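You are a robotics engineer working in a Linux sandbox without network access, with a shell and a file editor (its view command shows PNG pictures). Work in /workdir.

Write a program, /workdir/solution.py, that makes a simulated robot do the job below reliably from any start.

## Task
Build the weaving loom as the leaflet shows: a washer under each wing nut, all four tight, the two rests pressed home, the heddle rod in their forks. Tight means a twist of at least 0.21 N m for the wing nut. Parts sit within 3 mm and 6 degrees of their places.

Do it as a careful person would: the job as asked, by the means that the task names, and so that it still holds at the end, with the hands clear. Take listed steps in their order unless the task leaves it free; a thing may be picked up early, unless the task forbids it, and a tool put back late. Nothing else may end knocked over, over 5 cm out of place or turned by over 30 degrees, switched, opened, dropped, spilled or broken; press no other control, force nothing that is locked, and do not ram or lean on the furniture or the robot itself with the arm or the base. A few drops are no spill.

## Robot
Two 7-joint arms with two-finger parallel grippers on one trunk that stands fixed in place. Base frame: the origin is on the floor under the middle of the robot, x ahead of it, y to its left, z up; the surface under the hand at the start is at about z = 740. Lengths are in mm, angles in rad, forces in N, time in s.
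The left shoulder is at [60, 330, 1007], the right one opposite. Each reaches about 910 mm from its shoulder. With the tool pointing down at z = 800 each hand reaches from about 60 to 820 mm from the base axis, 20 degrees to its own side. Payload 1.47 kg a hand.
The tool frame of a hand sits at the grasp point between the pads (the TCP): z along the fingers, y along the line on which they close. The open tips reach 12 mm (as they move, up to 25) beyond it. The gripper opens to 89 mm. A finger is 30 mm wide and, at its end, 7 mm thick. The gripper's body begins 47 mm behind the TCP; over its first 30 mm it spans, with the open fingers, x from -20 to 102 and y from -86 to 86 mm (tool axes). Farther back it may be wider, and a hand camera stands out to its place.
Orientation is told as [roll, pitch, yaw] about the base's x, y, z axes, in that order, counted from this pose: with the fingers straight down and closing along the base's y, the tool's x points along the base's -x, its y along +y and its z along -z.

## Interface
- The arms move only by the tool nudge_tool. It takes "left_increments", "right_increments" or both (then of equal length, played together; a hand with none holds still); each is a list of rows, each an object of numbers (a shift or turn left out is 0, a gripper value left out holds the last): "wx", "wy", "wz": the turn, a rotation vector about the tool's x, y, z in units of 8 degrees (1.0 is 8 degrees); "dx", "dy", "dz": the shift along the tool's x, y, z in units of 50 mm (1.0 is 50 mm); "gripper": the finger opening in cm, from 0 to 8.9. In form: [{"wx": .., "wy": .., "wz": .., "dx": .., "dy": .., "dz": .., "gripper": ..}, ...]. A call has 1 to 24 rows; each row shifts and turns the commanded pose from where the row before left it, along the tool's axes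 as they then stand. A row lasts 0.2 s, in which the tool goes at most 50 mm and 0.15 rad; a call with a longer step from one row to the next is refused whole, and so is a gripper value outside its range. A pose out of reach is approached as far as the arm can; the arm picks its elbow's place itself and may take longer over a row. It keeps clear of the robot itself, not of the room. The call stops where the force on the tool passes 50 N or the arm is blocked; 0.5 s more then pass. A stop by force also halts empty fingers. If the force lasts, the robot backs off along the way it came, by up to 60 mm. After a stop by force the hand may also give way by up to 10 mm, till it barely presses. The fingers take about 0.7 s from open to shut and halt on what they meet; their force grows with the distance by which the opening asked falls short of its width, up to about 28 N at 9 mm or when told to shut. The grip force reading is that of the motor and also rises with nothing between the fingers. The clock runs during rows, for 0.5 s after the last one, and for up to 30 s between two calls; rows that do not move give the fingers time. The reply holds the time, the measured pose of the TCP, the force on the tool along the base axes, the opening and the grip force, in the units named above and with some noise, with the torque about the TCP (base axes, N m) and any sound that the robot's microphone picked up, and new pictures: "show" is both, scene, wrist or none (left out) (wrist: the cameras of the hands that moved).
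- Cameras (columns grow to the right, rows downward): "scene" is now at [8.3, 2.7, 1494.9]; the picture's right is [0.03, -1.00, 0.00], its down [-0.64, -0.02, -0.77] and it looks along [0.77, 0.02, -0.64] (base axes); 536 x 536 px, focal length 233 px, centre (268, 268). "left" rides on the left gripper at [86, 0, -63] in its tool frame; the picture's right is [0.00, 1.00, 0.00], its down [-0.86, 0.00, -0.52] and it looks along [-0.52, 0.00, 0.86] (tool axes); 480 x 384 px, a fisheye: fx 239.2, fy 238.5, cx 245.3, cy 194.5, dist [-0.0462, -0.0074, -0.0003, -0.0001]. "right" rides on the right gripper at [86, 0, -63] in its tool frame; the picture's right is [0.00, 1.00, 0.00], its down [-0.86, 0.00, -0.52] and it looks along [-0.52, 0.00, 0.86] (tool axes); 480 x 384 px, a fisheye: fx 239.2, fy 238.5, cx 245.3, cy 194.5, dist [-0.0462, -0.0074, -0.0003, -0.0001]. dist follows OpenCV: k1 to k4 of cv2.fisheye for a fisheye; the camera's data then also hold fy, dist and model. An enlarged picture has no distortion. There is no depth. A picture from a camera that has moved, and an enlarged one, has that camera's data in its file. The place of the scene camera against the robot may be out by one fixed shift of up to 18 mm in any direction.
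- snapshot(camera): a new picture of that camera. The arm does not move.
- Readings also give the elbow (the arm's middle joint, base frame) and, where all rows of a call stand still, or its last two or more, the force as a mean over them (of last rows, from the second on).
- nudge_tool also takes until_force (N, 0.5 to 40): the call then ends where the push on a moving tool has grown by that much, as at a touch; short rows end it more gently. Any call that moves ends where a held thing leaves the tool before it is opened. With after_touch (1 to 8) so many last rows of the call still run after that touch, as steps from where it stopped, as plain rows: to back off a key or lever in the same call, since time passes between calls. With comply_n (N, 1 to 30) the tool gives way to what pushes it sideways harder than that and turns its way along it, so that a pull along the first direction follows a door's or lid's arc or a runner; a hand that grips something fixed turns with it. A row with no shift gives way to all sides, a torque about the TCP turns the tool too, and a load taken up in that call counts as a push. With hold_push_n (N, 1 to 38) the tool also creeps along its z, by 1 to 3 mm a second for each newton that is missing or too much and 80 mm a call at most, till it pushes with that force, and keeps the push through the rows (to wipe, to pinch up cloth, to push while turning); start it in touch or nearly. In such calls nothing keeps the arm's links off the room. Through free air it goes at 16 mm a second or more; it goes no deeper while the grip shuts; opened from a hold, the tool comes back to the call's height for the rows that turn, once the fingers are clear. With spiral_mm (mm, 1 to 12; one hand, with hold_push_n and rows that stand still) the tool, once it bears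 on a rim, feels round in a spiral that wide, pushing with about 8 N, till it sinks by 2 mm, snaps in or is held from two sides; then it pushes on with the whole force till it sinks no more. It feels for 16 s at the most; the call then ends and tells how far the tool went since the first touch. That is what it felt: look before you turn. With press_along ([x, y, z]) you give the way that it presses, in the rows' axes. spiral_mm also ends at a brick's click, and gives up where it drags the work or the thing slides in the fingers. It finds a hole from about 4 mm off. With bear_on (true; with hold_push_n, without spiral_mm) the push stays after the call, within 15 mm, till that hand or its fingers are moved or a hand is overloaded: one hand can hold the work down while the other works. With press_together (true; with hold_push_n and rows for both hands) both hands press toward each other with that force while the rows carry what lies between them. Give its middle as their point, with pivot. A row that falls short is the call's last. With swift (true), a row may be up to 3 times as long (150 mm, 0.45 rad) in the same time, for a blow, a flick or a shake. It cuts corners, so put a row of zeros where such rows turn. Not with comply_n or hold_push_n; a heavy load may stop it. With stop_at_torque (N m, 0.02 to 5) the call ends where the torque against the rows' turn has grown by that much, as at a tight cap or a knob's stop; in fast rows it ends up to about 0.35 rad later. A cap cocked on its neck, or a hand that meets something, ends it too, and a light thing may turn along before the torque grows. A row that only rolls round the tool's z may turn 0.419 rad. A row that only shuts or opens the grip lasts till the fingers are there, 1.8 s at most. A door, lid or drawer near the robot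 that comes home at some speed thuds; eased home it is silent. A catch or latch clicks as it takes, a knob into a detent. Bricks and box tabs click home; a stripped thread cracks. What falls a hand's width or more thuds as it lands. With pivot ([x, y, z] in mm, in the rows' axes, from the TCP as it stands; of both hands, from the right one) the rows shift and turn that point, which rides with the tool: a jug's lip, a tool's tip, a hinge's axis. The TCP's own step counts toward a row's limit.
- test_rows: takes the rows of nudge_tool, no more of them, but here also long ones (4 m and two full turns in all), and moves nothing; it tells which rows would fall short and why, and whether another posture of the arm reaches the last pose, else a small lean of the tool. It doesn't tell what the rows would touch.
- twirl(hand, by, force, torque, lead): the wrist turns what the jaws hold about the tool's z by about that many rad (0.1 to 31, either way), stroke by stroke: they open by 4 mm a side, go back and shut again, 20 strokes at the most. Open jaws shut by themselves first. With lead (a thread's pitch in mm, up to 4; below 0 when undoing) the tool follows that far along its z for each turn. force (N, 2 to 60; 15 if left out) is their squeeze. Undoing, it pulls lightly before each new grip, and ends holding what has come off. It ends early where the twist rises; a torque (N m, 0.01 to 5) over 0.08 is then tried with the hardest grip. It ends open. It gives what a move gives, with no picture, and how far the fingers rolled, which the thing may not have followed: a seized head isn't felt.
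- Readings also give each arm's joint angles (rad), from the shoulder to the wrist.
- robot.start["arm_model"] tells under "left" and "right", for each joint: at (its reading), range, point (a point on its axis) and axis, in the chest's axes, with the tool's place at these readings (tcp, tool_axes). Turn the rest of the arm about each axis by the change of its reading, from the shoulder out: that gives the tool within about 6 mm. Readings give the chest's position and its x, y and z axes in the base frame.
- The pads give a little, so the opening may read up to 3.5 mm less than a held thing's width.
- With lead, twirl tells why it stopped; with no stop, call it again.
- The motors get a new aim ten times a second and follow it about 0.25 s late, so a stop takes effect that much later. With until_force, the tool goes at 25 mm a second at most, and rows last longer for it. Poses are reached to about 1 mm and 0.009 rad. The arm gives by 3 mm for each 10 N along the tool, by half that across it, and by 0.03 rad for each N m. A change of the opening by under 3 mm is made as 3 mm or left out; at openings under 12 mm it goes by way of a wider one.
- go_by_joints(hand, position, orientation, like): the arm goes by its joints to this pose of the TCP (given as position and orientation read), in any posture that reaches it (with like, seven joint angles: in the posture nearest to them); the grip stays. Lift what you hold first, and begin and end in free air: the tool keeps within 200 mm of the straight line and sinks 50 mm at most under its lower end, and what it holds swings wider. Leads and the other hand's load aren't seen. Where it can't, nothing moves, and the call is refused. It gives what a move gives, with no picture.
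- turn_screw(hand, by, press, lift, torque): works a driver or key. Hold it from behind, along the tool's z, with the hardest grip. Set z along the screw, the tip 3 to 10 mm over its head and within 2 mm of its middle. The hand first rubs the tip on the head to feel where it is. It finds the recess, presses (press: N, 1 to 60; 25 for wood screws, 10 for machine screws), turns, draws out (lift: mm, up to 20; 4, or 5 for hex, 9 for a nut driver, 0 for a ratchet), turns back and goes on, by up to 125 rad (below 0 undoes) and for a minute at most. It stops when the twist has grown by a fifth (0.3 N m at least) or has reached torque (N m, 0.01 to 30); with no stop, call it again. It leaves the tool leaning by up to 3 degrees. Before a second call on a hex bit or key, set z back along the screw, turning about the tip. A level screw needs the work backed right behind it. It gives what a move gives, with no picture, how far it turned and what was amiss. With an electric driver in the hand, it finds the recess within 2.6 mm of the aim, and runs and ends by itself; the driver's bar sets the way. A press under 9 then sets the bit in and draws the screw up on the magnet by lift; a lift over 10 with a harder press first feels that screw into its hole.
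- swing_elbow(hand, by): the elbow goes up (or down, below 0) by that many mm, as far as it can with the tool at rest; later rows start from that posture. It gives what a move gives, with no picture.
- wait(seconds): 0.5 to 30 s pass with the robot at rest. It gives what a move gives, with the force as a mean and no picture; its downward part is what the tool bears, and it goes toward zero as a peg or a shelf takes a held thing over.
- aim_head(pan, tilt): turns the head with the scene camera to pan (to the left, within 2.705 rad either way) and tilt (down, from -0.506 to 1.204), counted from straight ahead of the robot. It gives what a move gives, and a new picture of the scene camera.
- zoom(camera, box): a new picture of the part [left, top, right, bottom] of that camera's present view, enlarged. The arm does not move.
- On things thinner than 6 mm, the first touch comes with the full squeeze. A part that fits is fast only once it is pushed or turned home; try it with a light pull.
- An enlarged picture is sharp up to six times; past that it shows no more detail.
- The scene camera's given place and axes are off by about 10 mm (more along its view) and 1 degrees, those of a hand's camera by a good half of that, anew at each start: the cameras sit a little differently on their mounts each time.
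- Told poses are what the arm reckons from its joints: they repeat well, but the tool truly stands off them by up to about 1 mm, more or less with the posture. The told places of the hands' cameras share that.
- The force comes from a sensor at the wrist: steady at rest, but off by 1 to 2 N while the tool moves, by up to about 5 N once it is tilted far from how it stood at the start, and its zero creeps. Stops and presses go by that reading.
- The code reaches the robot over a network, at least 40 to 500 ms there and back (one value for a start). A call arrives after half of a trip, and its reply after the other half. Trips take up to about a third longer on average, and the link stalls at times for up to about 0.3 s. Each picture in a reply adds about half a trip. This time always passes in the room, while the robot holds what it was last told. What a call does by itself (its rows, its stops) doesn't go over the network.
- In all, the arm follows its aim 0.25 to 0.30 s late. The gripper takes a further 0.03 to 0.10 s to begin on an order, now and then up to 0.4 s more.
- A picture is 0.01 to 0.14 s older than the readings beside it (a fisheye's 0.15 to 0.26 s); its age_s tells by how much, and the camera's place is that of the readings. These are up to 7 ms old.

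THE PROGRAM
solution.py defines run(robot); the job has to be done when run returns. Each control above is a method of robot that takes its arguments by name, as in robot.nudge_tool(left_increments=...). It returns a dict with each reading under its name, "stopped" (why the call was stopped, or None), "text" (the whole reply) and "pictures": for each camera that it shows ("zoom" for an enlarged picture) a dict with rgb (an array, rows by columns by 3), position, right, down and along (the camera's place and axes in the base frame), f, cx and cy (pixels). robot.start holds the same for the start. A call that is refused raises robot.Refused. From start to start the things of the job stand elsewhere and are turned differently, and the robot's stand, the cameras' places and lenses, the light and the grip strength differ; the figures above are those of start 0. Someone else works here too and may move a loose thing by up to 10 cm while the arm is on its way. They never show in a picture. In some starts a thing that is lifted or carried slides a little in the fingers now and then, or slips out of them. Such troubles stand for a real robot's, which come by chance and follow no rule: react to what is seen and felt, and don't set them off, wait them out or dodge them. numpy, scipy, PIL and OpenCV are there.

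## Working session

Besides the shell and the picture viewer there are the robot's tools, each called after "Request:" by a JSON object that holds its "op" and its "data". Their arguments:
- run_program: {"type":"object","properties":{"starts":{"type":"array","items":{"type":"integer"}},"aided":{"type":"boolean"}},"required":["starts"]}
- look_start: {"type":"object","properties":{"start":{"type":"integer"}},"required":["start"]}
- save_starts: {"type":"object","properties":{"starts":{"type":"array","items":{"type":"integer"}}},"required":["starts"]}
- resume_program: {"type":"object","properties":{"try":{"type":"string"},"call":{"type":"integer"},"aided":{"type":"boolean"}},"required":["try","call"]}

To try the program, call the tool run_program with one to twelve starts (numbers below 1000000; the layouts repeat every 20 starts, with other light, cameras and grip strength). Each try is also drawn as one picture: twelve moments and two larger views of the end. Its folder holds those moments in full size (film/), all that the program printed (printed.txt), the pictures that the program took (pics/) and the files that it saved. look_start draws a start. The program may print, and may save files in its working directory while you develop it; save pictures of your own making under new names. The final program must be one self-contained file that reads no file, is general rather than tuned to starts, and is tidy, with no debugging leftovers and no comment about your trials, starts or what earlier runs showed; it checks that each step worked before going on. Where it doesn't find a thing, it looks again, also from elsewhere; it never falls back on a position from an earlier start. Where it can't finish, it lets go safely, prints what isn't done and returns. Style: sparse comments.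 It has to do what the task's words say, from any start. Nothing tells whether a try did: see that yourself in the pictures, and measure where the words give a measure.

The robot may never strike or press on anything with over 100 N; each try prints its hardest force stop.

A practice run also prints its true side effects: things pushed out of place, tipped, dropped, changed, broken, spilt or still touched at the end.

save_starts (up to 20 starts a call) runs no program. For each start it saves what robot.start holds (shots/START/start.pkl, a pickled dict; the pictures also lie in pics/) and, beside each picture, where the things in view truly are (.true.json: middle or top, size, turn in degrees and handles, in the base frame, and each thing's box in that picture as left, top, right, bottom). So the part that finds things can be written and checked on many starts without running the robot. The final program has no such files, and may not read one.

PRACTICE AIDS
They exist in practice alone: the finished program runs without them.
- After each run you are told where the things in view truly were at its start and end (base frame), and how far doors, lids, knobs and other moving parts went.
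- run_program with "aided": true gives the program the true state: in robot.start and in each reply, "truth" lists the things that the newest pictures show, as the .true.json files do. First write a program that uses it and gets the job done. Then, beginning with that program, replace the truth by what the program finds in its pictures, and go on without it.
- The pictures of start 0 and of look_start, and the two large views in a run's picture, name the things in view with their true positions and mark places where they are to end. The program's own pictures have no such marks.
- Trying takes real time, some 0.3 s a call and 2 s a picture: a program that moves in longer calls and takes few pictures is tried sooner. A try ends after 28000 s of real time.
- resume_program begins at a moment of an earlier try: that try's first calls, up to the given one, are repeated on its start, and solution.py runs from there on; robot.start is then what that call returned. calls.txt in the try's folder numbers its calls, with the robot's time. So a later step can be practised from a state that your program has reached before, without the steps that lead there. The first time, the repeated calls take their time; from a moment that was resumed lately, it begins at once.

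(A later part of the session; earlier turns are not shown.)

```bash
cd /workdir && cat see.py
```

```text
from parts import *
from functools import lru_cache
from numpy.lib.stride_tricks import sliding_window_view

CELLS = 20


def grid(xs, ys, z):
    x, y = np.meshgrid(xs, ys, indexing='ij')
    return np.stack([x, y, np.full(x.shape, z)], -1)


def silhouette(shape, uv, size):
    """The area that the shape covers, from the pixels of its corners."""
    mask, first = np.zeros(size[::-1], np.uint8), 0
    uv = np.int32(np.clip(uv, -4000, 4000) * 16)
    for part in shape.parts:
        cv2.fillConvexPoly(mask, cv2.convexHull(uv[first:first + len(part)]), 1, shift=4)
        first += len(part)
    return mask


def covered(view, items, uv, grow=1):
    """Which of these pixels show one of the (shape, pose) items."""
    mask = np.zeros(view.size[::-1], np.uint8)
    for shape, T in items:
        corners = apply(T, shape.V)
        if apply(inv(view.T), corners)[:, 2].min() > 5:
            mask |= silhouette(shape, view.project(corners), view.size)
    return sample(cv2.dilate(mask, np.ones((2 * grow + 1,) * 2, np.uint8)), uv) > 0


def evidence(view, kind, P, known):
    """For each point: 1 where the view shows the kind's colour, -1 where it shows another, 0 where it cannot tell."""
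    uv = view.project(P)
    level = 2 * kind.colour(view.hues(uv)) - 1
    alike = covered(view, [(t.kind.shape, t.T) for t in known if t.kind.colour is kind.colour], uv, 2)
    behind = covered(view, [(t.kind.shape, t.T) for t in known] + view.hidden_by[:1], uv)
    return np.float32(np.where(behind, np.maximum(level, 0), level) * (view.inside(uv) & ~alike))


def top_view(views, P, level):
    """A map over the points, each taken from the view that has it nearest and most in the middle."""
    out, best = np.full(P.shape[:2], -1, np.float32), np.zeros(P.shape[:2])
    for view in views:
        uv = view.project(P)
        worth = view.inside(uv) * (1.3 - np.abs(2 * uv / view.size - 1).max(-1)) / ((P - view.T[:3, 3]) ** 2).sum(-1) ** 2
        use = worth > best
        use[use] = ~covered(view, view.hidden_by[:1], uv[use]) if use.any() else False
        if use.any():
            out[use], best[use] = level(view, P[use]), worth[use]
    return out


def best_bar(level, P, length, width, yaws, rim=8.0):
    """Score, place and yaw of the rectangle that stands out most on the map."""
    cell = P[1, 0, 0] - P[0, 0, 0]
    n = int(np.hypot(length, width) / 2 + rim) // int(cell) + 1
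    spread = grid(*[np.arange(-n, n + 1) * cell] * 2, 0)
    found = []
    for yaw in yaws:
        outside = (np.abs(spread @ rz(yaw))[..., :2] - [length / 2, width / 2]).max(-1)
        inner, outer = outside < 0, (outside > 3) & (outside < 3 + rim)
        score = cv2.filter2D(level, -1, np.float32(inner / inner.sum() - 0.4 * outer / outer.sum()), borderType=cv2.BORDER_REPLICATE)
        found.append((score.max() / 1.4, P[np.unravel_index(score.argmax(), score.shape)], yaw))
    return max(found, key=lambda f: f[0])


@lru_cache(None)
def templates(kind):
    """The kind's silhouettes in all its turns, as a camera 200 mm away sees them."""
    i = np.arange(220) + 0.5
    tilt, around = np.arccos(1 - 2 * i / len(i)), np.pi * (1 + 5 ** 0.5) * i
    turns = np.concatenate([Rot.from_euler('ZYZ', np.stack([around, tilt, np.full(len(i), roll)], 1)).as_matrix()
                            for roll in np.arange(14) * np.pi / 14])
    masks = []
    for R in turns:
        corners = (kind.shape.V - kind.middle) @ R.T
        uv = corners[:, :2] * 200 / (200 + corners[:, 2:]) * CELLS / kind.radius + CELLS
        fine = silhouette(kind.shape, 2 * uv + 0.5, (4 * CELLS + 2,) * 2)
        masks.append(fine.reshape(2 * CELLS + 1, 2, -1, 2).sum((1, 3), dtype=np.uint8).ravel())
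    return turns, np.array(masks)


def same_turn(A, B, within):
    return min(angle_of(A.T @ B), angle_of(A.T @ B @ rz(np.pi))) < within


def match(view, kind, middle, known, slack=8.0, keep=10):
    """The poses near that point whose silhouettes best cover the kind's colour."""
    along = unit(middle - view.T[:3, 3])
    right = unit(np.cross(view.T[:3, 1], along))
    axes = np.stack([right, np.cross(along, right), along], 1)
    cell = kind.radius / CELLS
    n = int(slack / cell) + 1
    spread = grid(*[np.arange(-CELLS - n, CELLS + n + 1) * cell] * 2, 0).transpose(1, 0, 2)
    patch = evidence(view, kind, middle + spread @ axes.T, known)
    windows = sliding_window_view(patch, (2 * CELLS + 1,) * 2).reshape((2 * n + 1) ** 2, -1).T
    turns, masks = templates(kind)
    scores = np.vstack([np.float32(chunk) @ windows for chunk in np.array_split(masks, 8)])
    poses = []
    for k in np.argsort(-scores.max(1))[:400]:
        R = axes @ turns[k]
        if not any(same_turn(R, T[:3, :3], 0.4) for T in poses):
            row, column = divmod(scores[k].argmax(), 2 * n + 1)
            poses.append(frame(R, middle + axes @ [column - n, row - n, 0] * cell - R @ kind.middle))
            if len(poses) == keep:
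                break
    return poses


def agreement(view, thing, known):
    """How well the thing's silhouette and the patch of its colour overlap, from 0 to 1."""
    kind, eye = thing.kind, view.T[:3, 3]
    across = unit(np.cross(view.T[:3, 1], thing.middle - eye))
    axes = np.stack([across, unit(np.cross(thing.middle - eye, across)), np.zeros(3)])
    P = thing.middle + grid(*[np.linspace(-1.15, 1.15, 70) * kind.radius] * 2, 0) @ axes
    level = evidence(view, kind, P, known)
    inside = covered(view, [(kind.shape, thing.T)], view.project(P), 0)
    near = cv2.dilate(np.uint8(inside), np.ones((13, 13), np.uint8)) > 0
    hit, empty, left = level[inside].clip(0).sum(), -level[inside].clip(None, 0).sum(), level[near & ~inside].clip(0).sum()
    return hit / (hit + empty + 0.5 * left + 0.1 * inside.sum() + 1e-6)


def ring_map(view, P):
    """How much a washer's two rims stand out around each point of the map."""
    cell = P[1, 0, 0] - P[0, 0, 0]
    uv = view.project(P)
    shade = np.log(sample(view.smooth, uv) + 15)
    r = np.linalg.norm(grid(*[np.arange(-int(13 / cell), int(13 / cell) + 1) * cell] * 2, 0), axis=-1)

    def step(a, b):
        return cv2.filter2D(shade, -1, np.float32(a / a.sum() - b / b.sum()))

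    outer, inner = step((r > 7) & (r < 8.6), (r > 9.6) & (r < 11.2)), step((r > 3.9) & (r < 5.5), r < 2.8)
    body = np.float32((r > 4.2) & (r < 8.2))
    mean = cv2.filter2D(shade, -1, body / body.sum())
    mottle = np.sqrt(np.maximum(cv2.filter2D(shade ** 2, -1, body / body.sum()) - mean ** 2, 0).sum(-1))
    return np.minimum(np.linalg.norm(outer, axis=-1), np.linalg.norm(inner, axis=-1)) / (mottle + 0.05) * view.inside(uv, 20)
```

```bash
cd /workdir && cat bench.py
```

```text
from see import *


def levelled(thing):
    """Its pose, with the axes that are nearly level made so."""
    R = thing.T[:3, :3]
    for k in (0, 1):
        if abs(R[2, k]) < 0.045:
            R = turn(np.cross(R[:, k], unit(R[:, k] * [1, 1, 0]))) @ R
    return frame(R, thing.middle - R @ thing.kind.middle)


def nearer_way(T, like):
    return min((T, T @ HALF), key=lambda option: angle_of(option[:3, :3].T @ like[:3, :3]))


def bluer_than_table(view, P, table):
    uv = view.project(table)
    warmth = view.hues(uv)[view.inside(uv) & (sample(view.smooth, uv).mean(-1) > 40)].sum(-1)
    return np.clip((np.percentile(warmth, 65) - 0.18 - view.hues(view.project(P)).sum(-1)) / 0.1, -1, 1)


class Bench:
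    """The board and the things on the table, as they were last seen."""

    def __init__(self, views):
        P = grid(np.arange(250, 1000, 6.0), np.arange(-650, 800, 6.0), BOARD_Z)
        level = top_view(views, P, lambda view, Q: bluer_than_table(view, Q, P))
        score, place, yaw = best_bar(level, P, 360, 880, np.radians(np.arange(-12, 13, 2)), rim=120)
        if score < 0.2:
            raise Trouble('the board is not in sight')
        self.holders = Thing(holders, frame(rz(yaw), place), built=True)
        self.things = [self.holders]
        self.brink = 599.0

    @property
    def board(self):
        return self.holders.T

    @property
    def wall(self):
        """Where the things that stand behind the board begin."""
        return self.board[0, 3] + 183

    def cast(self, views):
        """The board's hues in these views."""
        P = apply(self.board, grid(np.linspace(-160, 160, 30), np.linspace(-420, 420, 70), 0).reshape(-1, 3))
        hues = np.vstack([view.hues(view.project(P))[view.sees(P)] + view.cast for view in views])
        return np.median(hues[hues.sum(1) < np.percentile(hues.sum(1), 75)], 0)

    def all(self, kind, built=None):
        return [t for t in self.things if t.kind is kind and built in (None, t.built)]

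    def near(self, point, distance, skip=()):
        return [t for t in self.things if t not in skip and t.gap(point)[0] < distance]

    def ground(self, P, margin=0.0):
        """The height of the board, the table or, beyond the table's left edge, the floor."""
        xy = apply(inv(self.board), P)[..., :2]
        on_board = (np.abs(xy) < [180 + margin, 440 + margin]).all(-1)
        return np.where(on_board, BOARD_Z, np.where(xy[..., 1] < self.brink + margin, TABLE_Z, 0))

    def solid(self, P, skip=()):
        return (self.ground(P) > P[:, 2]) | np.any([t.gap(P) < 0 for t in self.things if t not in skip], 0)

    def bearer(self, thing):
        """What a washer lies on; the holders stand for the board and the table."""
        return next(iter(self.near(thing.middle - 2.5 * UP, 0, [thing])), self.holders)

    def measure_edges(self, view, thing):
        """Fits what the washer lies on to this view of it."""
        under, clear = self.bearer(thing), view.behind(self.near(thing.middle, 120, [self.holders]))
        if under is not self.holders:
            under.T = self.fit([view], under, [1, 1, 0, 0, 0, 0], 2)[0]
        elif thing.middle[2] > BOARD_Z - 3:
            under.T = refine([clear], BOARD, self.board, [1, 1, 0, 0, 0, 0], 2)[0]
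        else:
            T = refine([clear], TABLE_SIDE, self.board @ frame(p=self.brink * Y), [0, 5, 0, 0, 0, 0], 6)[0]
            self.brink = apply(inv(self.board), T[:3, 3])[1]

    def height_over_support(self, thing, skip):
        P = thing.points
        height = (P[:, 2] - self.ground(P, -0.8)).min()
        in_hole = np.linalg.norm((P[:, None] - apply(self.board, HOLDER_HOLES))[..., :2], axis=2).min(1) < 5.5
        for other in self.near(thing.middle, thing.kind.radius, [thing, *skip]):
            Q = P[~in_hole] if other is self.holders else P
            if other.gap(Q).min() < 3:
                height = min([height] + [h for h in np.arange(-6, 3.1, 0.5) if other.gap(Q - h * UP).min() < -0.7][:1])
        return height

    def fit(self, views, thing, spread, reach, skip=(), axes=None, **how):
        """The thing's pose after a fit to the edges in these views, and the share of its edges that were met."""
        others = self.near(thing.middle, thing.kind.radius + 50, [thing, *skip])
        views = [v.behind(others) for v in views if v.inside(v.project(thing.points[::20])).any()]
        centred = frame(axes, thing.middle)

        def moved(x):
            return centred @ nudged(np.eye(4), x) @ inv(centred) @ thing.T

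        x, met = fit(lambda x: [(v, thing.kind.shape, moved(x)) for v in views], spread, reach, **how)
        return moved(x), met

    def held_pose(self, views, thing, pinched):
        """The pose of a thing between the fingers, where it may have slid or turned, and how sure that is."""
        axes, long = views[0].tool[:3, :3], thing.kind.radius > 60
        spread = [0.7, 0.7, 0.5, 1, 1, 1] if pinched else [2, 1, 2] + ([2, 4, 2] if long else [10, 12, 10])
        far, step = (9, 4) if long else (2.5, 2 if pinched else 4)
        starts = [(0, 0, 2, 0.6), (0, 0, 2, 0), (1.3, 0, 1, 0), (-1.3, 0, 1, 0), (0, 0, 2 * far, 0.6), (0, 0, 2 * far, 0)]
        starts += [(x * far, z * far / 2, far, 0) for x, z in ((1, 0), (-1, 0), (0, 1), (0, -1))]
        best = thing.T, 0.0
        for x, z, reach, tinted in starts:
            trial = Thing(thing.kind, shifted(thing.T, axes @ [x, 0, z]))
            wide = np.array(spread) * (3 if reach > far else 1)
            trial.T = self.fit(views, trial, wide, reach, [thing], axes, step=step, rounds=8, tinted=tinted)[0]
            T, met = self.fit(views, trial, spread, 1.2, [thing], axes, tinted=0)
            best = (T, met) if met > best[1] + 0.05 else best
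            if best[1] > 0.8:
                return best
        if thing.kind in (nut, rest) and not pinched:
            trial = self.best_pose(views, thing.kind, thing.middle, [thing], held=True)[0]
            T, met = self.fit(views, trial, spread, 1.2, [thing], axes, tinted=0)
            best = (nearer_way(T, thing.T), met) if met > best[1] + 0.05 else best
        overlap = agreement(views[0], Thing(thing.kind, best[0]), []) if thing.kind in (nut, rest) else 0
        return best[0], max(best[1], np.sqrt(best[1] * overlap))

    def close_pose(self, views, thing):
        """The pose of a bar or a washer that lies near where it was, and the share of its edges that were met."""
        flat = [0, 0, 0] if thing.kind is washer else [3, 3, 3] if thing.kind is not rod else [0, 0, 3]
        shifts = [np.zeros(3)] + [r * rz(k * np.pi / 3) @ X for r in (2.5, 5) for k in range(6) if thing.kind is washer]
        best = thing.T, 0.0
        for shift in shifts:
            trial = Thing(thing.kind, shifted(thing.T, shift))
            trial.T = self.fit(views, trial, [5, 5, 1.5] + flat, 6 if thing.kind.radius > 60 else 2, [thing])[0]
            trial.T, met = self.fit(views, trial, [2, 2, 1.2] + flat, 1.5, [thing], tinted=0.6)
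            afloat = trial.T, met - 0.15
            trial.T = levelled(trial)
            self.set_down(trial, views[0], 4, [thing])
            found = self.fit(views, trial, [2, 2, 0.7, 0.2, 0.2, flat[2]], 1.5, [thing], tinted=0.6)
            best = max(best, found, afloat, key=lambda f: f[1])
            if best[1] > 0.75:
                break
        return best

    def set_down(self, thing, view, limit, skip=()):
        """Slides the thing along the line of sight until it bears on what is under it."""
        sight = unit(thing.middle - view.T[:3, 3])
        height = self.height_over_support(thing, skip)
        if abs(height) < limit and sight[2] < -0.4:
            thing.T = frame(p=-sight * height / sight[2]) @ thing.T
            return 0.0
        return height

    def best_pose(self, views, kind, middle, skip=(), slack=8.0, guesses=(), held=False):
        """The small part of that kind near the point, in whichever way it lies, and how sure that is."""
        known = self.near(middle, 90, skip)

        def score(thing, spread, reach, **how):
            thing.T, met = self.fit(views, thing, spread, reach, skip, **how)
            return met * np.mean([agreement(view, thing, known) for view in views])

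        found = []
        for view in views:
            for T in match(view, kind, middle, known, slack):
                thing = Thing(kind, T)
                if not held:
                    self.set_down(thing, view, kind.radius, skip)
                found.append(thing)
        found += [Thing(kind, T) for T in guesses]
        found.sort(key=lambda thing: -score(thing, [3, 3, 3, 20, 20, 20], 0.09 * kind.radius, step=6, rounds=5))
        ranked = []
        turned_over = [Thing(kind, t.T @ frame(turn(np.pi * X), REST_H * UP)) for t in found[:2] if kind is rest and t.T[2, 2] < -0.9]
        for thing in found[:3] + turned_over:
            sure = score(thing, [4, 4, 4, 10, 10, 10], 1.2)
            if not held:
                thing.T = levelled(thing)
                off = self.set_down(thing, views[0], 5 if len(views) == 1 else 2, skip)
                sure *= 0.7 if off else 1
            ranked.append((thing, sure))
        return max(ranked, key=lambda f: f[1])

    def search(self, views, kind, count, corner, extent):
        """Looks in that stretch of the table for so many more things of the kind, and adds those that it finds."""
        cell = 3.0 if kind.radius > 60 else 1.5
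        height = {rail: 17, beam: 14, rod: 11}.get(kind, 7)
        P = grid(*(np.arange(c, c + e, cell) for c, e in zip(corner, extent)), BOARD_Z + height)
        finder = self.find_bars if kind.radius > 60 else self.find_washers if kind is washer else self.find_small
        found = []
        for thing in finder(views, kind, P) if count else ():
            if all(np.linalg.norm(t.middle - thing.middle) > 8 for t in self.all(kind)):
                self.things.append(thing)
                found.append(thing)
            if len(found) == count:
                break
        return found

    def colour_map(self, views, kind, P):
        return top_view(views, P, lambda view, P: evidence(view, kind, P, self.things))

    def find_bars(self, views, kind, P):
        level = self.colour_map(views, kind, P)
        length = 170 if kind is rod else kind.size[0]
        for _ in range(5):
            score, place, yaw = best_bar(level, P, length, kind.size[1], np.radians(np.arange(0, 180, 4)))
            if score < 0.35:
                return
            thing = Thing(kind, frame(rz(yaw), [*place[:2], self.ground(place) - kind.shape.V[:, 2].min()]))
            thing.T, _ = self.fit(views, thing, [8, 8, 1, 0.5, 0.5, 5], 8, step=8)
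            thing.T, met = self.fit(views, thing, [4, 4, 3, 3, 3, 2], 3, step=8)
            if met > 0.4:
                self.set_down(thing, self.views_of(views, thing.middle)[0], 6)
                yield thing
            level[thing.gap(P * [1, 1, 0] + thing.middle * UP).reshape(level.shape) < 6] = 0

    def views_of(self, views, point):
        """The best view of the point, and one from elsewhere if that is nearly as good."""
        def worth(view):
            rim = np.abs(2 * view.project(point) / view.size - 1).max() + 70 * view.scale(point) / view.size[0]
            return view.sees(point[None])[0] * view.scale(point) * min(1, 2 - rim) ** 4 * unit(view.T[:3, 3] - point)[2]

        best, *others = sorted(views, key=worth, reverse=True)
        return [best] + [v for v in others if worth(v) > 0.3 * worth(best) and np.linalg.norm(v.T[:3, 3] - best.T[:3, 3]) > 40][:1]

    def find_small(self, views, kind, P):
        level = self.colour_map(views, kind, P).clip(0)
        disc = cv2.getStructuringElement(cv2.MORPH_ELLIPSE, (int(1.05 * kind.radius) | 1,) * 2).astype(np.float32)
        doubtful = []
        for _ in range(kind.count + 4):
            share = cv2.filter2D(level, -1, disc / disc.sum())
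            if share.max() < 0.1:
                break
            place = P[np.unravel_index(share.argmax(), share.shape)]
            best = self.views_of(views, place)
            view = best[0]
            thing, sure = self.best_pose(best, kind, place, slack=0.4 * kind.radius)
            if sure < 0.35:
                raised = view.on_plane(view.project(place), place[2] + 0.8 * kind.radius)
                thing, sure = max((thing, sure), self.best_pose(best, kind, raised, slack=0.4 * kind.radius), key=lambda f: f[1])
            if sure > 0.35:
                level[covered(view, [(kind.shape, thing.T)], view.project(P), int(4 * view.scale(place)))] = 0
                yield thing
            else:
                level[np.linalg.norm(P - place, axis=-1) < 0.8 * kind.radius] = 0
                doubtful.append((sure, thing))
        for sure, thing in sorted(doubtful, key=lambda f: -f[0]):
            if sure > 0.1:
                yield thing

    def find_washers(self, views, kind, P):
        peaks = []
        for view in views:
            corners = view.on_plane(box((0, view.size[0]), (0, view.size[1]), (0,))[:, :2], P[0, 0, 2])
            low, high = np.maximum(corners.min(0), P[0, 0]), np.minimum(corners.max(0), P[-1, -1])
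            if (high - low)[:2].min() > 30:
                Q = grid(np.arange(low[0], high[0], 0.8), np.arange(low[1], high[1], 0.8), P[0, 0, 2])
                score = ring_map(view, Q)
                tops = (score == cv2.dilate(score, np.ones((15, 15), np.uint8))) & (score > 0.6)
                peaks += [(s, p, view) for s, p in zip(score[tops], Q[tops])]
        for _, place, view in sorted(peaks, key=lambda f: -f[0])[:30]:
            sight = np.array([view.on_plane(view.project(place), z + WASHER_H) for z in np.arange(BOARD_Z + 45, place[2] - 1, -0.5)])
            blocked = self.solid(sight - WASHER_H * UP, self.all(washer) + self.all(nut))
            thing = Thing(kind, frame(self.board[:3, :3], sight[blocked.argmax()] - UP if blocked.any() else place))
            self.set_down(thing, view, 20)
            if all(np.linalg.norm((t.middle - thing.middle)[:2]) > 9 for t in self.all(washer)):
                thing.T, met = self.fit([view], thing, [3, 3, 0.3, 0, 0, 0], 2, step=2)
                if met > 0.6:
                    yield thing
```

```bash
cd /workdir && cat hand.py
```

```text
from bench import *
from itertools import chain

DOWN = np.diag([-1.0, 1.0, -1.0])
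LIKED = np.array([0.3, 0.4, 0.0, 1.3, 0.0, 0.9, 0.0])
SEEDS = [LIKED, LIKED + [0, 0, 0, 0.8, 1.5, 0, -2.2], LIKED + [0, 0, 0, 0.8, -1.5, 0, 2.2]]
SWING_Z = BOARD_Z + 90


def pointing(yaw, pitch=0.0):
    """Tool axes: at yaw 0 the camera is on the far side; pitch leans the hand back from its camera."""
    return rz(yaw + np.pi) @ DOWN @ turn([0, pitch, 0])


def lifted(T, height):
    return shifted(T, height * UP)


class Arm:
    def __init__(self, model, chest):
        self.at, self.range = np.array(model['at']), np.array(model['range'])
        self.point, self.axis = np.array(model['point']) + chest, unit(model['axis'])
        self.tool = frame(Rot.from_matrix(np.transpose(model['tool_axes'])).as_matrix(), np.add(model['tcp'], chest))
        self.shoulder = self.point[0]
        self.wrist = apply(inv(self.tool), self.point[5])
        self.span = 648.9
        self.solved = {}

    def forward(self, q):
        T, points, axes = np.eye(4), [], []
        for R, p, a in zip(turn(self.axis * (q - self.at)[:, None]), self.point, self.axis):
            points.append(T[:3, :3] @ p + T[:3, 3]), axes.append(T[:3, :3] @ a)
            T = T @ frame(R, p - R @ p)
        return T @ self.tool, np.array(points), np.array(axes)

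    def balls(self, q):
        """Centres and radii of balls that hold the forearm and the wrist."""
        T, points, axes = self.forward(q)
        wrist, hinge, z = points[5], axes[5], T[:3, 2]
        back = axes[4] * np.sign(axes[4] @ (points[3] - wrist))
        top = T[:3, 3] + z * self.wrist[2]
        centres = [wrist - 15 * hinge, wrist + 55 * hinge, wrist + 90 * back + 45 * hinge, wrist + 180 * back + 15 * hinge,
                   wrist + 260 * back, top, top + 60 * z, top + 120 * z]
        return np.array(centres), np.array([48, 48, 55, 55, 55, 48, 45, 45.0])

    def slack(self, T):
        """How much farther the arm could stretch at this pose."""
        z = T[..., :3, 2]
        d = T[..., :3, 3] + z * self.wrist[2] - self.shoulder
        along = (d * z).sum(-1)
        return self.span - np.hypot(along, np.sqrt((d * d).sum(-1) - along ** 2) - np.hypot(*self.wrist[:2]))

    def solve(self, goal, q, liked=None, rounds=50):
        q = np.array(q, float)
        for i in range(rounds):
            T, points, axes = self.forward(q)
            e = np.r_[(goal[:3, 3] - T[:3, 3]) / 300, Rot.from_matrix(goal[:3, :3] @ T[:3, :3].T).as_rotvec()]
            settling = liked is not None and i < rounds // 2
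            if not settling and np.linalg.norm(e) < 1e-3:
                return q
            J = np.vstack([np.cross(axes, T[:3, 3] - points).T / 300, axes.T])
            back = J.T @ np.linalg.inv(J @ J.T + 5e-4 * np.eye(6))
            d = back @ e
            if settling:
                d += 0.3 * (np.eye(7) - back @ J) @ (liked - q)
            q = np.clip(q + d / max(1, np.abs(d).max() / 0.4), self.range[:, 0] + 0.05, self.range[:, 1] - 0.05)
        return None

    def ease(self, q):
        """Above 0 where the joints have room, and the wrist and elbow stay clear of the table and the trunk."""
        elbow, wrist = self.forward(q)[1][[3, 5]]
        return min(250 * (np.minimum(q - self.range[:, 0], self.range[:, 1] - q).min() - 0.22), wrist[2] - TABLE_Z - 100,
                   elbow[2] - TABLE_Z - 250, np.hypot(*elbow[:2]) - 220, np.hypot(*wrist[:2]) - 260, wrist[0] - 150)

    def posture(self, goal, ease=0):
        """Joint angles near the pose with at least that ease, or None."""
        key = (ease, *np.r_[goal[:3, 3] / 20, goal[:3, 0] * 12, goal[:3, 2] * 12].round())
        if self.slack(goal) < 5:
            return None
        if key not in self.solved:
            found = (self.solve(goal, seed, LIKED) for seed in SEEDS)
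            self.solved[key] = next((q for q in found if q is not None and self.ease(q) > ease), None)
        return self.solved[key]


class Hand:
    def __init__(self, robot, state, name):
        self.robot, self.state, self.name = robot, state, name
        self.side = 1 if name == 'left' else -1
        self.arm = Arm(state['arm_model'][name], state['chest position'])
        self.lens = View(state['pictures'][name])
        self.mount = inv(self.pose) @ self.lens.told
        self.fix, self.cast = np.eye(4), np.zeros(2)
        self.aim, self.rested = self.pose, True
        self.load, self.grasp = None, None
        self.in_air, self.snaps = self.felt, 0

    def reading(self, what):
        return np.array(self.state[f'{self.name}_{what}'], float)

    @property
    def pose(self):
        return frame(Rot.from_euler('xyz', self.reading('orientation')).as_matrix() @ DOWN, self.reading('position'))

    @property
    def opening(self):
        return float(self.reading('gripper_width'))

    @property
    def joints(self):
        return self.reading('joint angles')

    @property
    def felt(self):
        """The force on the tool, and the twist against a screw's tightening."""
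        return np.r_[self.reading('wrist_force'), self.reading('ft_torque')[2]]

    @property
    def borne(self):
        return self.felt - self.in_air

    @property
    def winding(self):
        """The last joint's angle, counted so that it falls as a screw is tightened."""
        return -self.joints[6] * np.sign(self.arm.axis[6] @ self.arm.tool[:3, 2])

    def call(self, control, **args):
        """Tells why the move ended early, if it did."""
        try:
            reply = getattr(self.robot, control)(**args)
        except self.robot.Refused as refusal:
            self.aim = self.pose
            raise Refusal(str(refusal))
        self.state.update(reply)
        off = inv(self.aim) @ self.pose
        give = np.linalg.norm(self.reading('wrist_force'))
        if reply['stopped'] or np.linalg.norm(off[:3, 3]) > 2.5 + 0.4 * give or angle_of(off[:3, :3]) > 0.025 + 0.002 * give:
            self.aim = self.pose
        self.rested = False
        self.snaps += 'snap' in reply['text'].partition('heard')[2]
        if self.load:
            self.load.T = self.pose @ self.grasp
            if 'left the tool' in (reply['stopped'] or ''):
                name, self.load = self.load.kind.name, None
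                raise Lost(f'a {name} has slipped out of the hand')
        return reply['stopped'] or ('the arm leant on something' if 'leant on' in reply['text'] else None)

    def way(self, start, goal, step):
        """Poses along a straight line, turning evenly."""
        spin = Rot.from_matrix(goal[:3, :3] @ start[:3, :3].T).as_rotvec()
        shift = goal[:3, 3] - start[:3, 3]
        n = int(np.ceil(max(np.linalg.norm(shift) / step, np.linalg.norm(spin) / 0.14, 1e-3)))
        return [frame(turn(spin * s) @ start[:3, :3], start[:3, 3] + shift * s) for s in np.arange(1, n + 1) / n]

    def follow(self, poses, pause=0, openings=None, **how):
        """Plays the poses, then that many still rows, with openings by row; tells why the hand stopped, if it did."""
        poses = poses + poses[-1:] * pause
        for first in range(0, len(poses), 24):
            rows = []
            for i, T in enumerate(poses[first:first + 24], first):
                d = inv(self.aim) @ T
                values = np.r_[d[:3, 3] / 50, Rot.from_matrix(d[:3, :3]).as_rotvec() / np.radians(8)].round(6)
                rows.append({k: float(v) for k, v in zip(('dx', 'dy', 'dz', 'wx', 'wy', 'wz'), values) if v})
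                if i in (openings or {}):
                    rows[-1]['gripper'] = float(np.clip(openings[i], 0, 89)) / 10
                rows[-1] = rows[-1] or {'dz': 0.0}
                self.aim = T
            stopped = self.call('nudge_tool', **{f'{self.name}_increments': rows}, **how)
            if stopped:
                return stopped
        self.rested = pause > 1
        return None

    def move(self, *goals, step=40.0, **how):
        poses = [self.aim]
        for goal in goals:
            poses += self.way(poses[-1], goal, step)
        return self.follow(poses[1:], **how)

    def shift(self, by, **how):
        return self.move(shifted(self.aim, by), **how)

    def rolled(self, angle, step=0.41, about=(0, 0, 0)):
        """The poses of a turn about the tool's own axis, or one beside it."""
        n, centre = int(np.ceil(abs(angle) / step + 1e-6)), frame(p=about)
        return [self.aim @ centre @ frame(rz(angle * s)) @ inv(centre) for s in np.arange(1, n + 1) / n]

    def wound(self, angle, step=0.41):
        return self.rolled(self.winding - angle, step)

    def settle(self, goal, within=0.35, lever=30.0):
        """Works off what the joints leave short of the pose."""
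        for _ in range(4):
            off = goal[:3, :3] @ self.pose[:3, :3].T
            miss = goal[:3, 3] - self.pose[:3, 3]
            if max(np.linalg.norm(miss[:2]), abs(miss[2]) / 2, lever * angle_of(off)) < within:
                break
            self.move(frame(off @ self.aim[:3, :3], self.aim[:3, 3] + miss), pause=1)

    @property
    def give(self):
        """How far the tool yields to each newton."""
        arm = (self.pose[:3, 3] - self.arm.shoulder) * [1, 1, 0] / 640
        return np.diag([0.3, 0.3, 0.72 * arm @ arm]) + 0.27 * (np.outer(arm, UP) + np.outer(UP, arm))

    def rub(self, push, by):
        """Presses straight down with that force while it shifts so far, and then eases off."""
        strokes, sunk = int(np.linalg.norm(by) / 30) + 1, np.zeros(3)
        for stroke in [0] * 3 + [by / strokes] * strokes:
            shift = self.give @ UP * np.clip(self.borne[2] - push, -push, push)
            sunk += shift
            self.insist(self.move(shifted(self.aim, shift), shifted(self.aim, shift + stroke), step=5, pause=1, until_force=20))
        self.shift(-sunk, step=3)
        self.aim = self.pose

    def wring(self, push, rolls):
        """Presses straight down with that force while it turns by these angles, and then eases off."""
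        give, sunk = self.give, np.zeros(3)
        for roll in chain((0, 0), rolls):
            miss = self.borne[:3] - push * UP
            shift = give @ miss / max(1, np.abs(miss).max() / 14)
            self.insist(self.move(shifted(self.aim, shift) @ frame(rz(roll)), step=4, pause=1))
            sunk += shift
        twist = self.borne[3]
        self.move(shifted(self.aim, -sunk) @ frame(rz(-0.06 * twist)), step=5)
        self.aim = self.pose
        return twist

    def grip(self, opening):
        stopped = self.follow([self.aim], openings={0: opening})
        self.rested = True
        return stopped

    def rest(self):
        if not self.rested:
            self.follow([self.aim])
            self.rested = True

    def above(self, T, height):
        """The pose so much higher, drawn in as far as the arm's reach asks."""
        T = lifted(T, height)
        while self.arm.slack(T) < 6:
            T = shifted(T, 2 * unit((self.arm.shoulder - T[:3, 3]) * [1, 1, 0.2]))
        return T

    def outline(self):
        """The corners of the hand and its load, in tool axes."""
        corners = [box(*b) for b in hand_boxes(self.opening)]
        return np.vstack(corners + ([apply(self.grasp, self.load.kind.shape.V)] if self.load else []))

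    def route(self, a, b, wall, depth=3):
        """Postures by which the joints go from a to b in nearly straight legs, high enough and short of the wall."""
        outline, path, low, far = self.outline(), [], [], []
        for q in np.linspace(a, b, 13):
            T, (centres, radii) = self.arm.forward(q)[0], self.arm.balls(q)
            swept = apply(T, outline)
            path.append(T)
            low.append(SWING_Z - min(swept[:, 2].min(), (centres[:, 2] - radii).min()))
            far.append(max(swept[:, 0].max(), (centres[:, 0] + radii).max()) - wall + 15)
        line = np.array(path)[:, :3, 3] - path[0][:3, 3]
        stray = np.linalg.norm(line - np.linspace(0, line[-1], 13), axis=1).max()
        if depth == 0 or (stray < 140 and max(low) < max(low[0], low[-1], 10) + 8 and max(far) < max(far[0], far[-1], -2) + 2
                          and line[:, 2].min() > min(line[-1, 2], 0) - 30):
            return [b]
        middle = self.arm.solve(self.above(shifted(path[6], -max(max(far) + 10, 0) * X), max(max(low), 0)), (a + b) / 2)
        middle = (a + b) / 2 if middle is None else middle
        return self.route(a, middle, wall, depth - 1) + self.route(middle, b, wall, depth - 1)

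    def swing(self, posture, wall):
        for q in self.route(self.joints, posture, wall):
            self.aim = T = self.arm.forward(q)[0]
            try:
                stopped = self.call('go_by_joints', hand=self.name, position=T[:3, 3].tolist(), like=q.tolist(),
                                    orientation=Rot.from_matrix(T[:3, :3] @ DOWN).as_euler('xyz').tolist())
            except Refusal:
                stopped = self.move(T, step=25, pause=1)
                if np.abs(self.joints - q).max() > 1 or angle_of(T[:3, :3].T @ self.pose[:3, :3]) > 0.1:
                    raise
            self.aim = self.pose
            self.insist(stopped)

    def travel(self, goal, wall=np.inf, opening=None):
        """Goes up, over by the joints, and down to the pose, keeping on this side of the wall."""
        like = next((q for q in (self.arm.posture(goal, ease) for ease in (0, -40)) if q is not None), None)
        if like is None:
            raise Trouble(f'the {self.name} hand cannot reach {goal[:3, 3].round()}')
        off = inv(self.aim) @ goal
        if np.linalg.norm(off[:3, 3]) > 50 or angle_of(off[:3, :3]) > 0.35 or np.abs(like - self.joints).max() > 0.5:
            start, end = (self.above(T, max(SWING_Z - apply(T, self.outline())[:, 2].min(), 0)) for T in (self.aim, goal))
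            if start[2, 3] > self.aim[2, 3] + 5:
                self.insist(self.move(start, step=30))
            exact = self.arm.solve(end, like)
            like = like if exact is None else exact
            try:
                self.swing(like, wall)
            except Refusal:
                self.insist(self.move(self.above(self.aim, 60)))
                self.swing(self.arm.posture(frame(pointing(0), [450, 300 * self.side, 960])), wall)
                self.swing(like, wall)
        self.insist(self.move(goal, step=30, pause=2, openings=None if opening is None else {0: opening}))

    def insist(self, stopped):
        if stopped:
            raise Trouble(f'the {self.name} hand was stopped: {stopped}')

    def view(self, picture):
        view = View(picture, self.fix, self.cast)
        view.tool = view.told @ inv(self.mount)
        body = [box(*b) for b in hand_boxes(self.opening)[[0, 2, 7, 10]]]
        view.hidden_by = [(Shape(finger_parts(self.opening) + body), view.tool)]
        view.margin = 0.3 if self.opening < 5 else 1.5
        return view

    def zoom(self, left, top, right, bottom):
        self.rest()
        self.in_air = self.felt
        reply = self.robot.zoom(camera=self.name, box=[int(left), int(top), int(right), int(bottom)])
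        return self.view(reply['pictures']['zoom'])

    def look(self, points, margin=8.0):
        """An enlarged picture that holds these points with a margin in mm."""
        self.rest()
        self.lens.T = self.pose @ self.mount @ self.fix
        points = np.reshape(points, (-1, 3))
        uv = self.lens.project(points)
        half = np.clip(np.ptp(uv, axis=0).max() / 2 + margin * self.lens.scale(points.mean(0)), 36, 150)
        centre = np.clip((uv.min(0) + uv.max(0)) / 2, half, self.lens.size - half)
        return self.zoom(*(centre - half), *(centre + half))

    def eye_pose(self, target, yaw, height):
        """The upright pose that has the camera so high over the target."""
        R = pointing(yaw)
        return frame(R, target + height * UP - R @ self.mount[:3, 3])

    def study_fingers(self):
        """Finds how the camera sits on its mount from the outlines of the fingers."""
        self.travel(frame(pointing(-self.side * 1.9, 0.85), [370, 400 * self.side, 890]))
        self.fingers = []
        for opening, area in ((89, (120, 134, 370, 384)), (50, (150, 194, 340, 384)), (20, (160, 200, 330, 370))):
            self.grip(opening)
            view = self.zoom(*area)
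            view.hidden_by = []
            self.fingers.append((view, finger_shape(self.opening)))
        tries = []
        for x, y in ((0, 0), (6, 0), (-6, 0), (0, 7), (0, -7)):
            tries.append(self.fit_mount(frame(p=[x, y, 0]), 9))
            if tries[-1][-1] > 0.9:
                break
        self.fix = self.fit_mount(max(tries, key=lambda found: found[-1])[0], 1)[0]

    def fit_mount(self, fix, reach, stands=(), board=np.eye(4)):
        """The camera's mount and the board's pose that best suit the fingers and these sets of views."""
        def place(x):
            to_told = inv(nudged(fix, x))
            items = [(v, shape, v.T @ to_told @ inv(self.mount)) for v, shape in self.fingers]
            for k, views in enumerate(stands):
                error = nudged(views[0].tool, x[9 + 6 * k:]) @ inv(views[0].tool)
                seen = to_told @ inv(views[0].told) @ error @ nudged(board, np.r_[x[6:8], 0, 0, 0, x[8]])
                items += [(v, shape, v.T @ seen) for v in views for shape in (BOARD, FIXTURES)]
            return items

        x, met = fit(place, [8, 8, 8, 1, 1, 1, 8, 8, 2] + [0.5, 0.5, 0.7, 0.12, 0.12, 0.12] * len(stands), reach, rounds=7)
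        return nudged(fix, x), nudged(board, np.r_[x[6:8], 0, 0, 0, x[8]]), met
```

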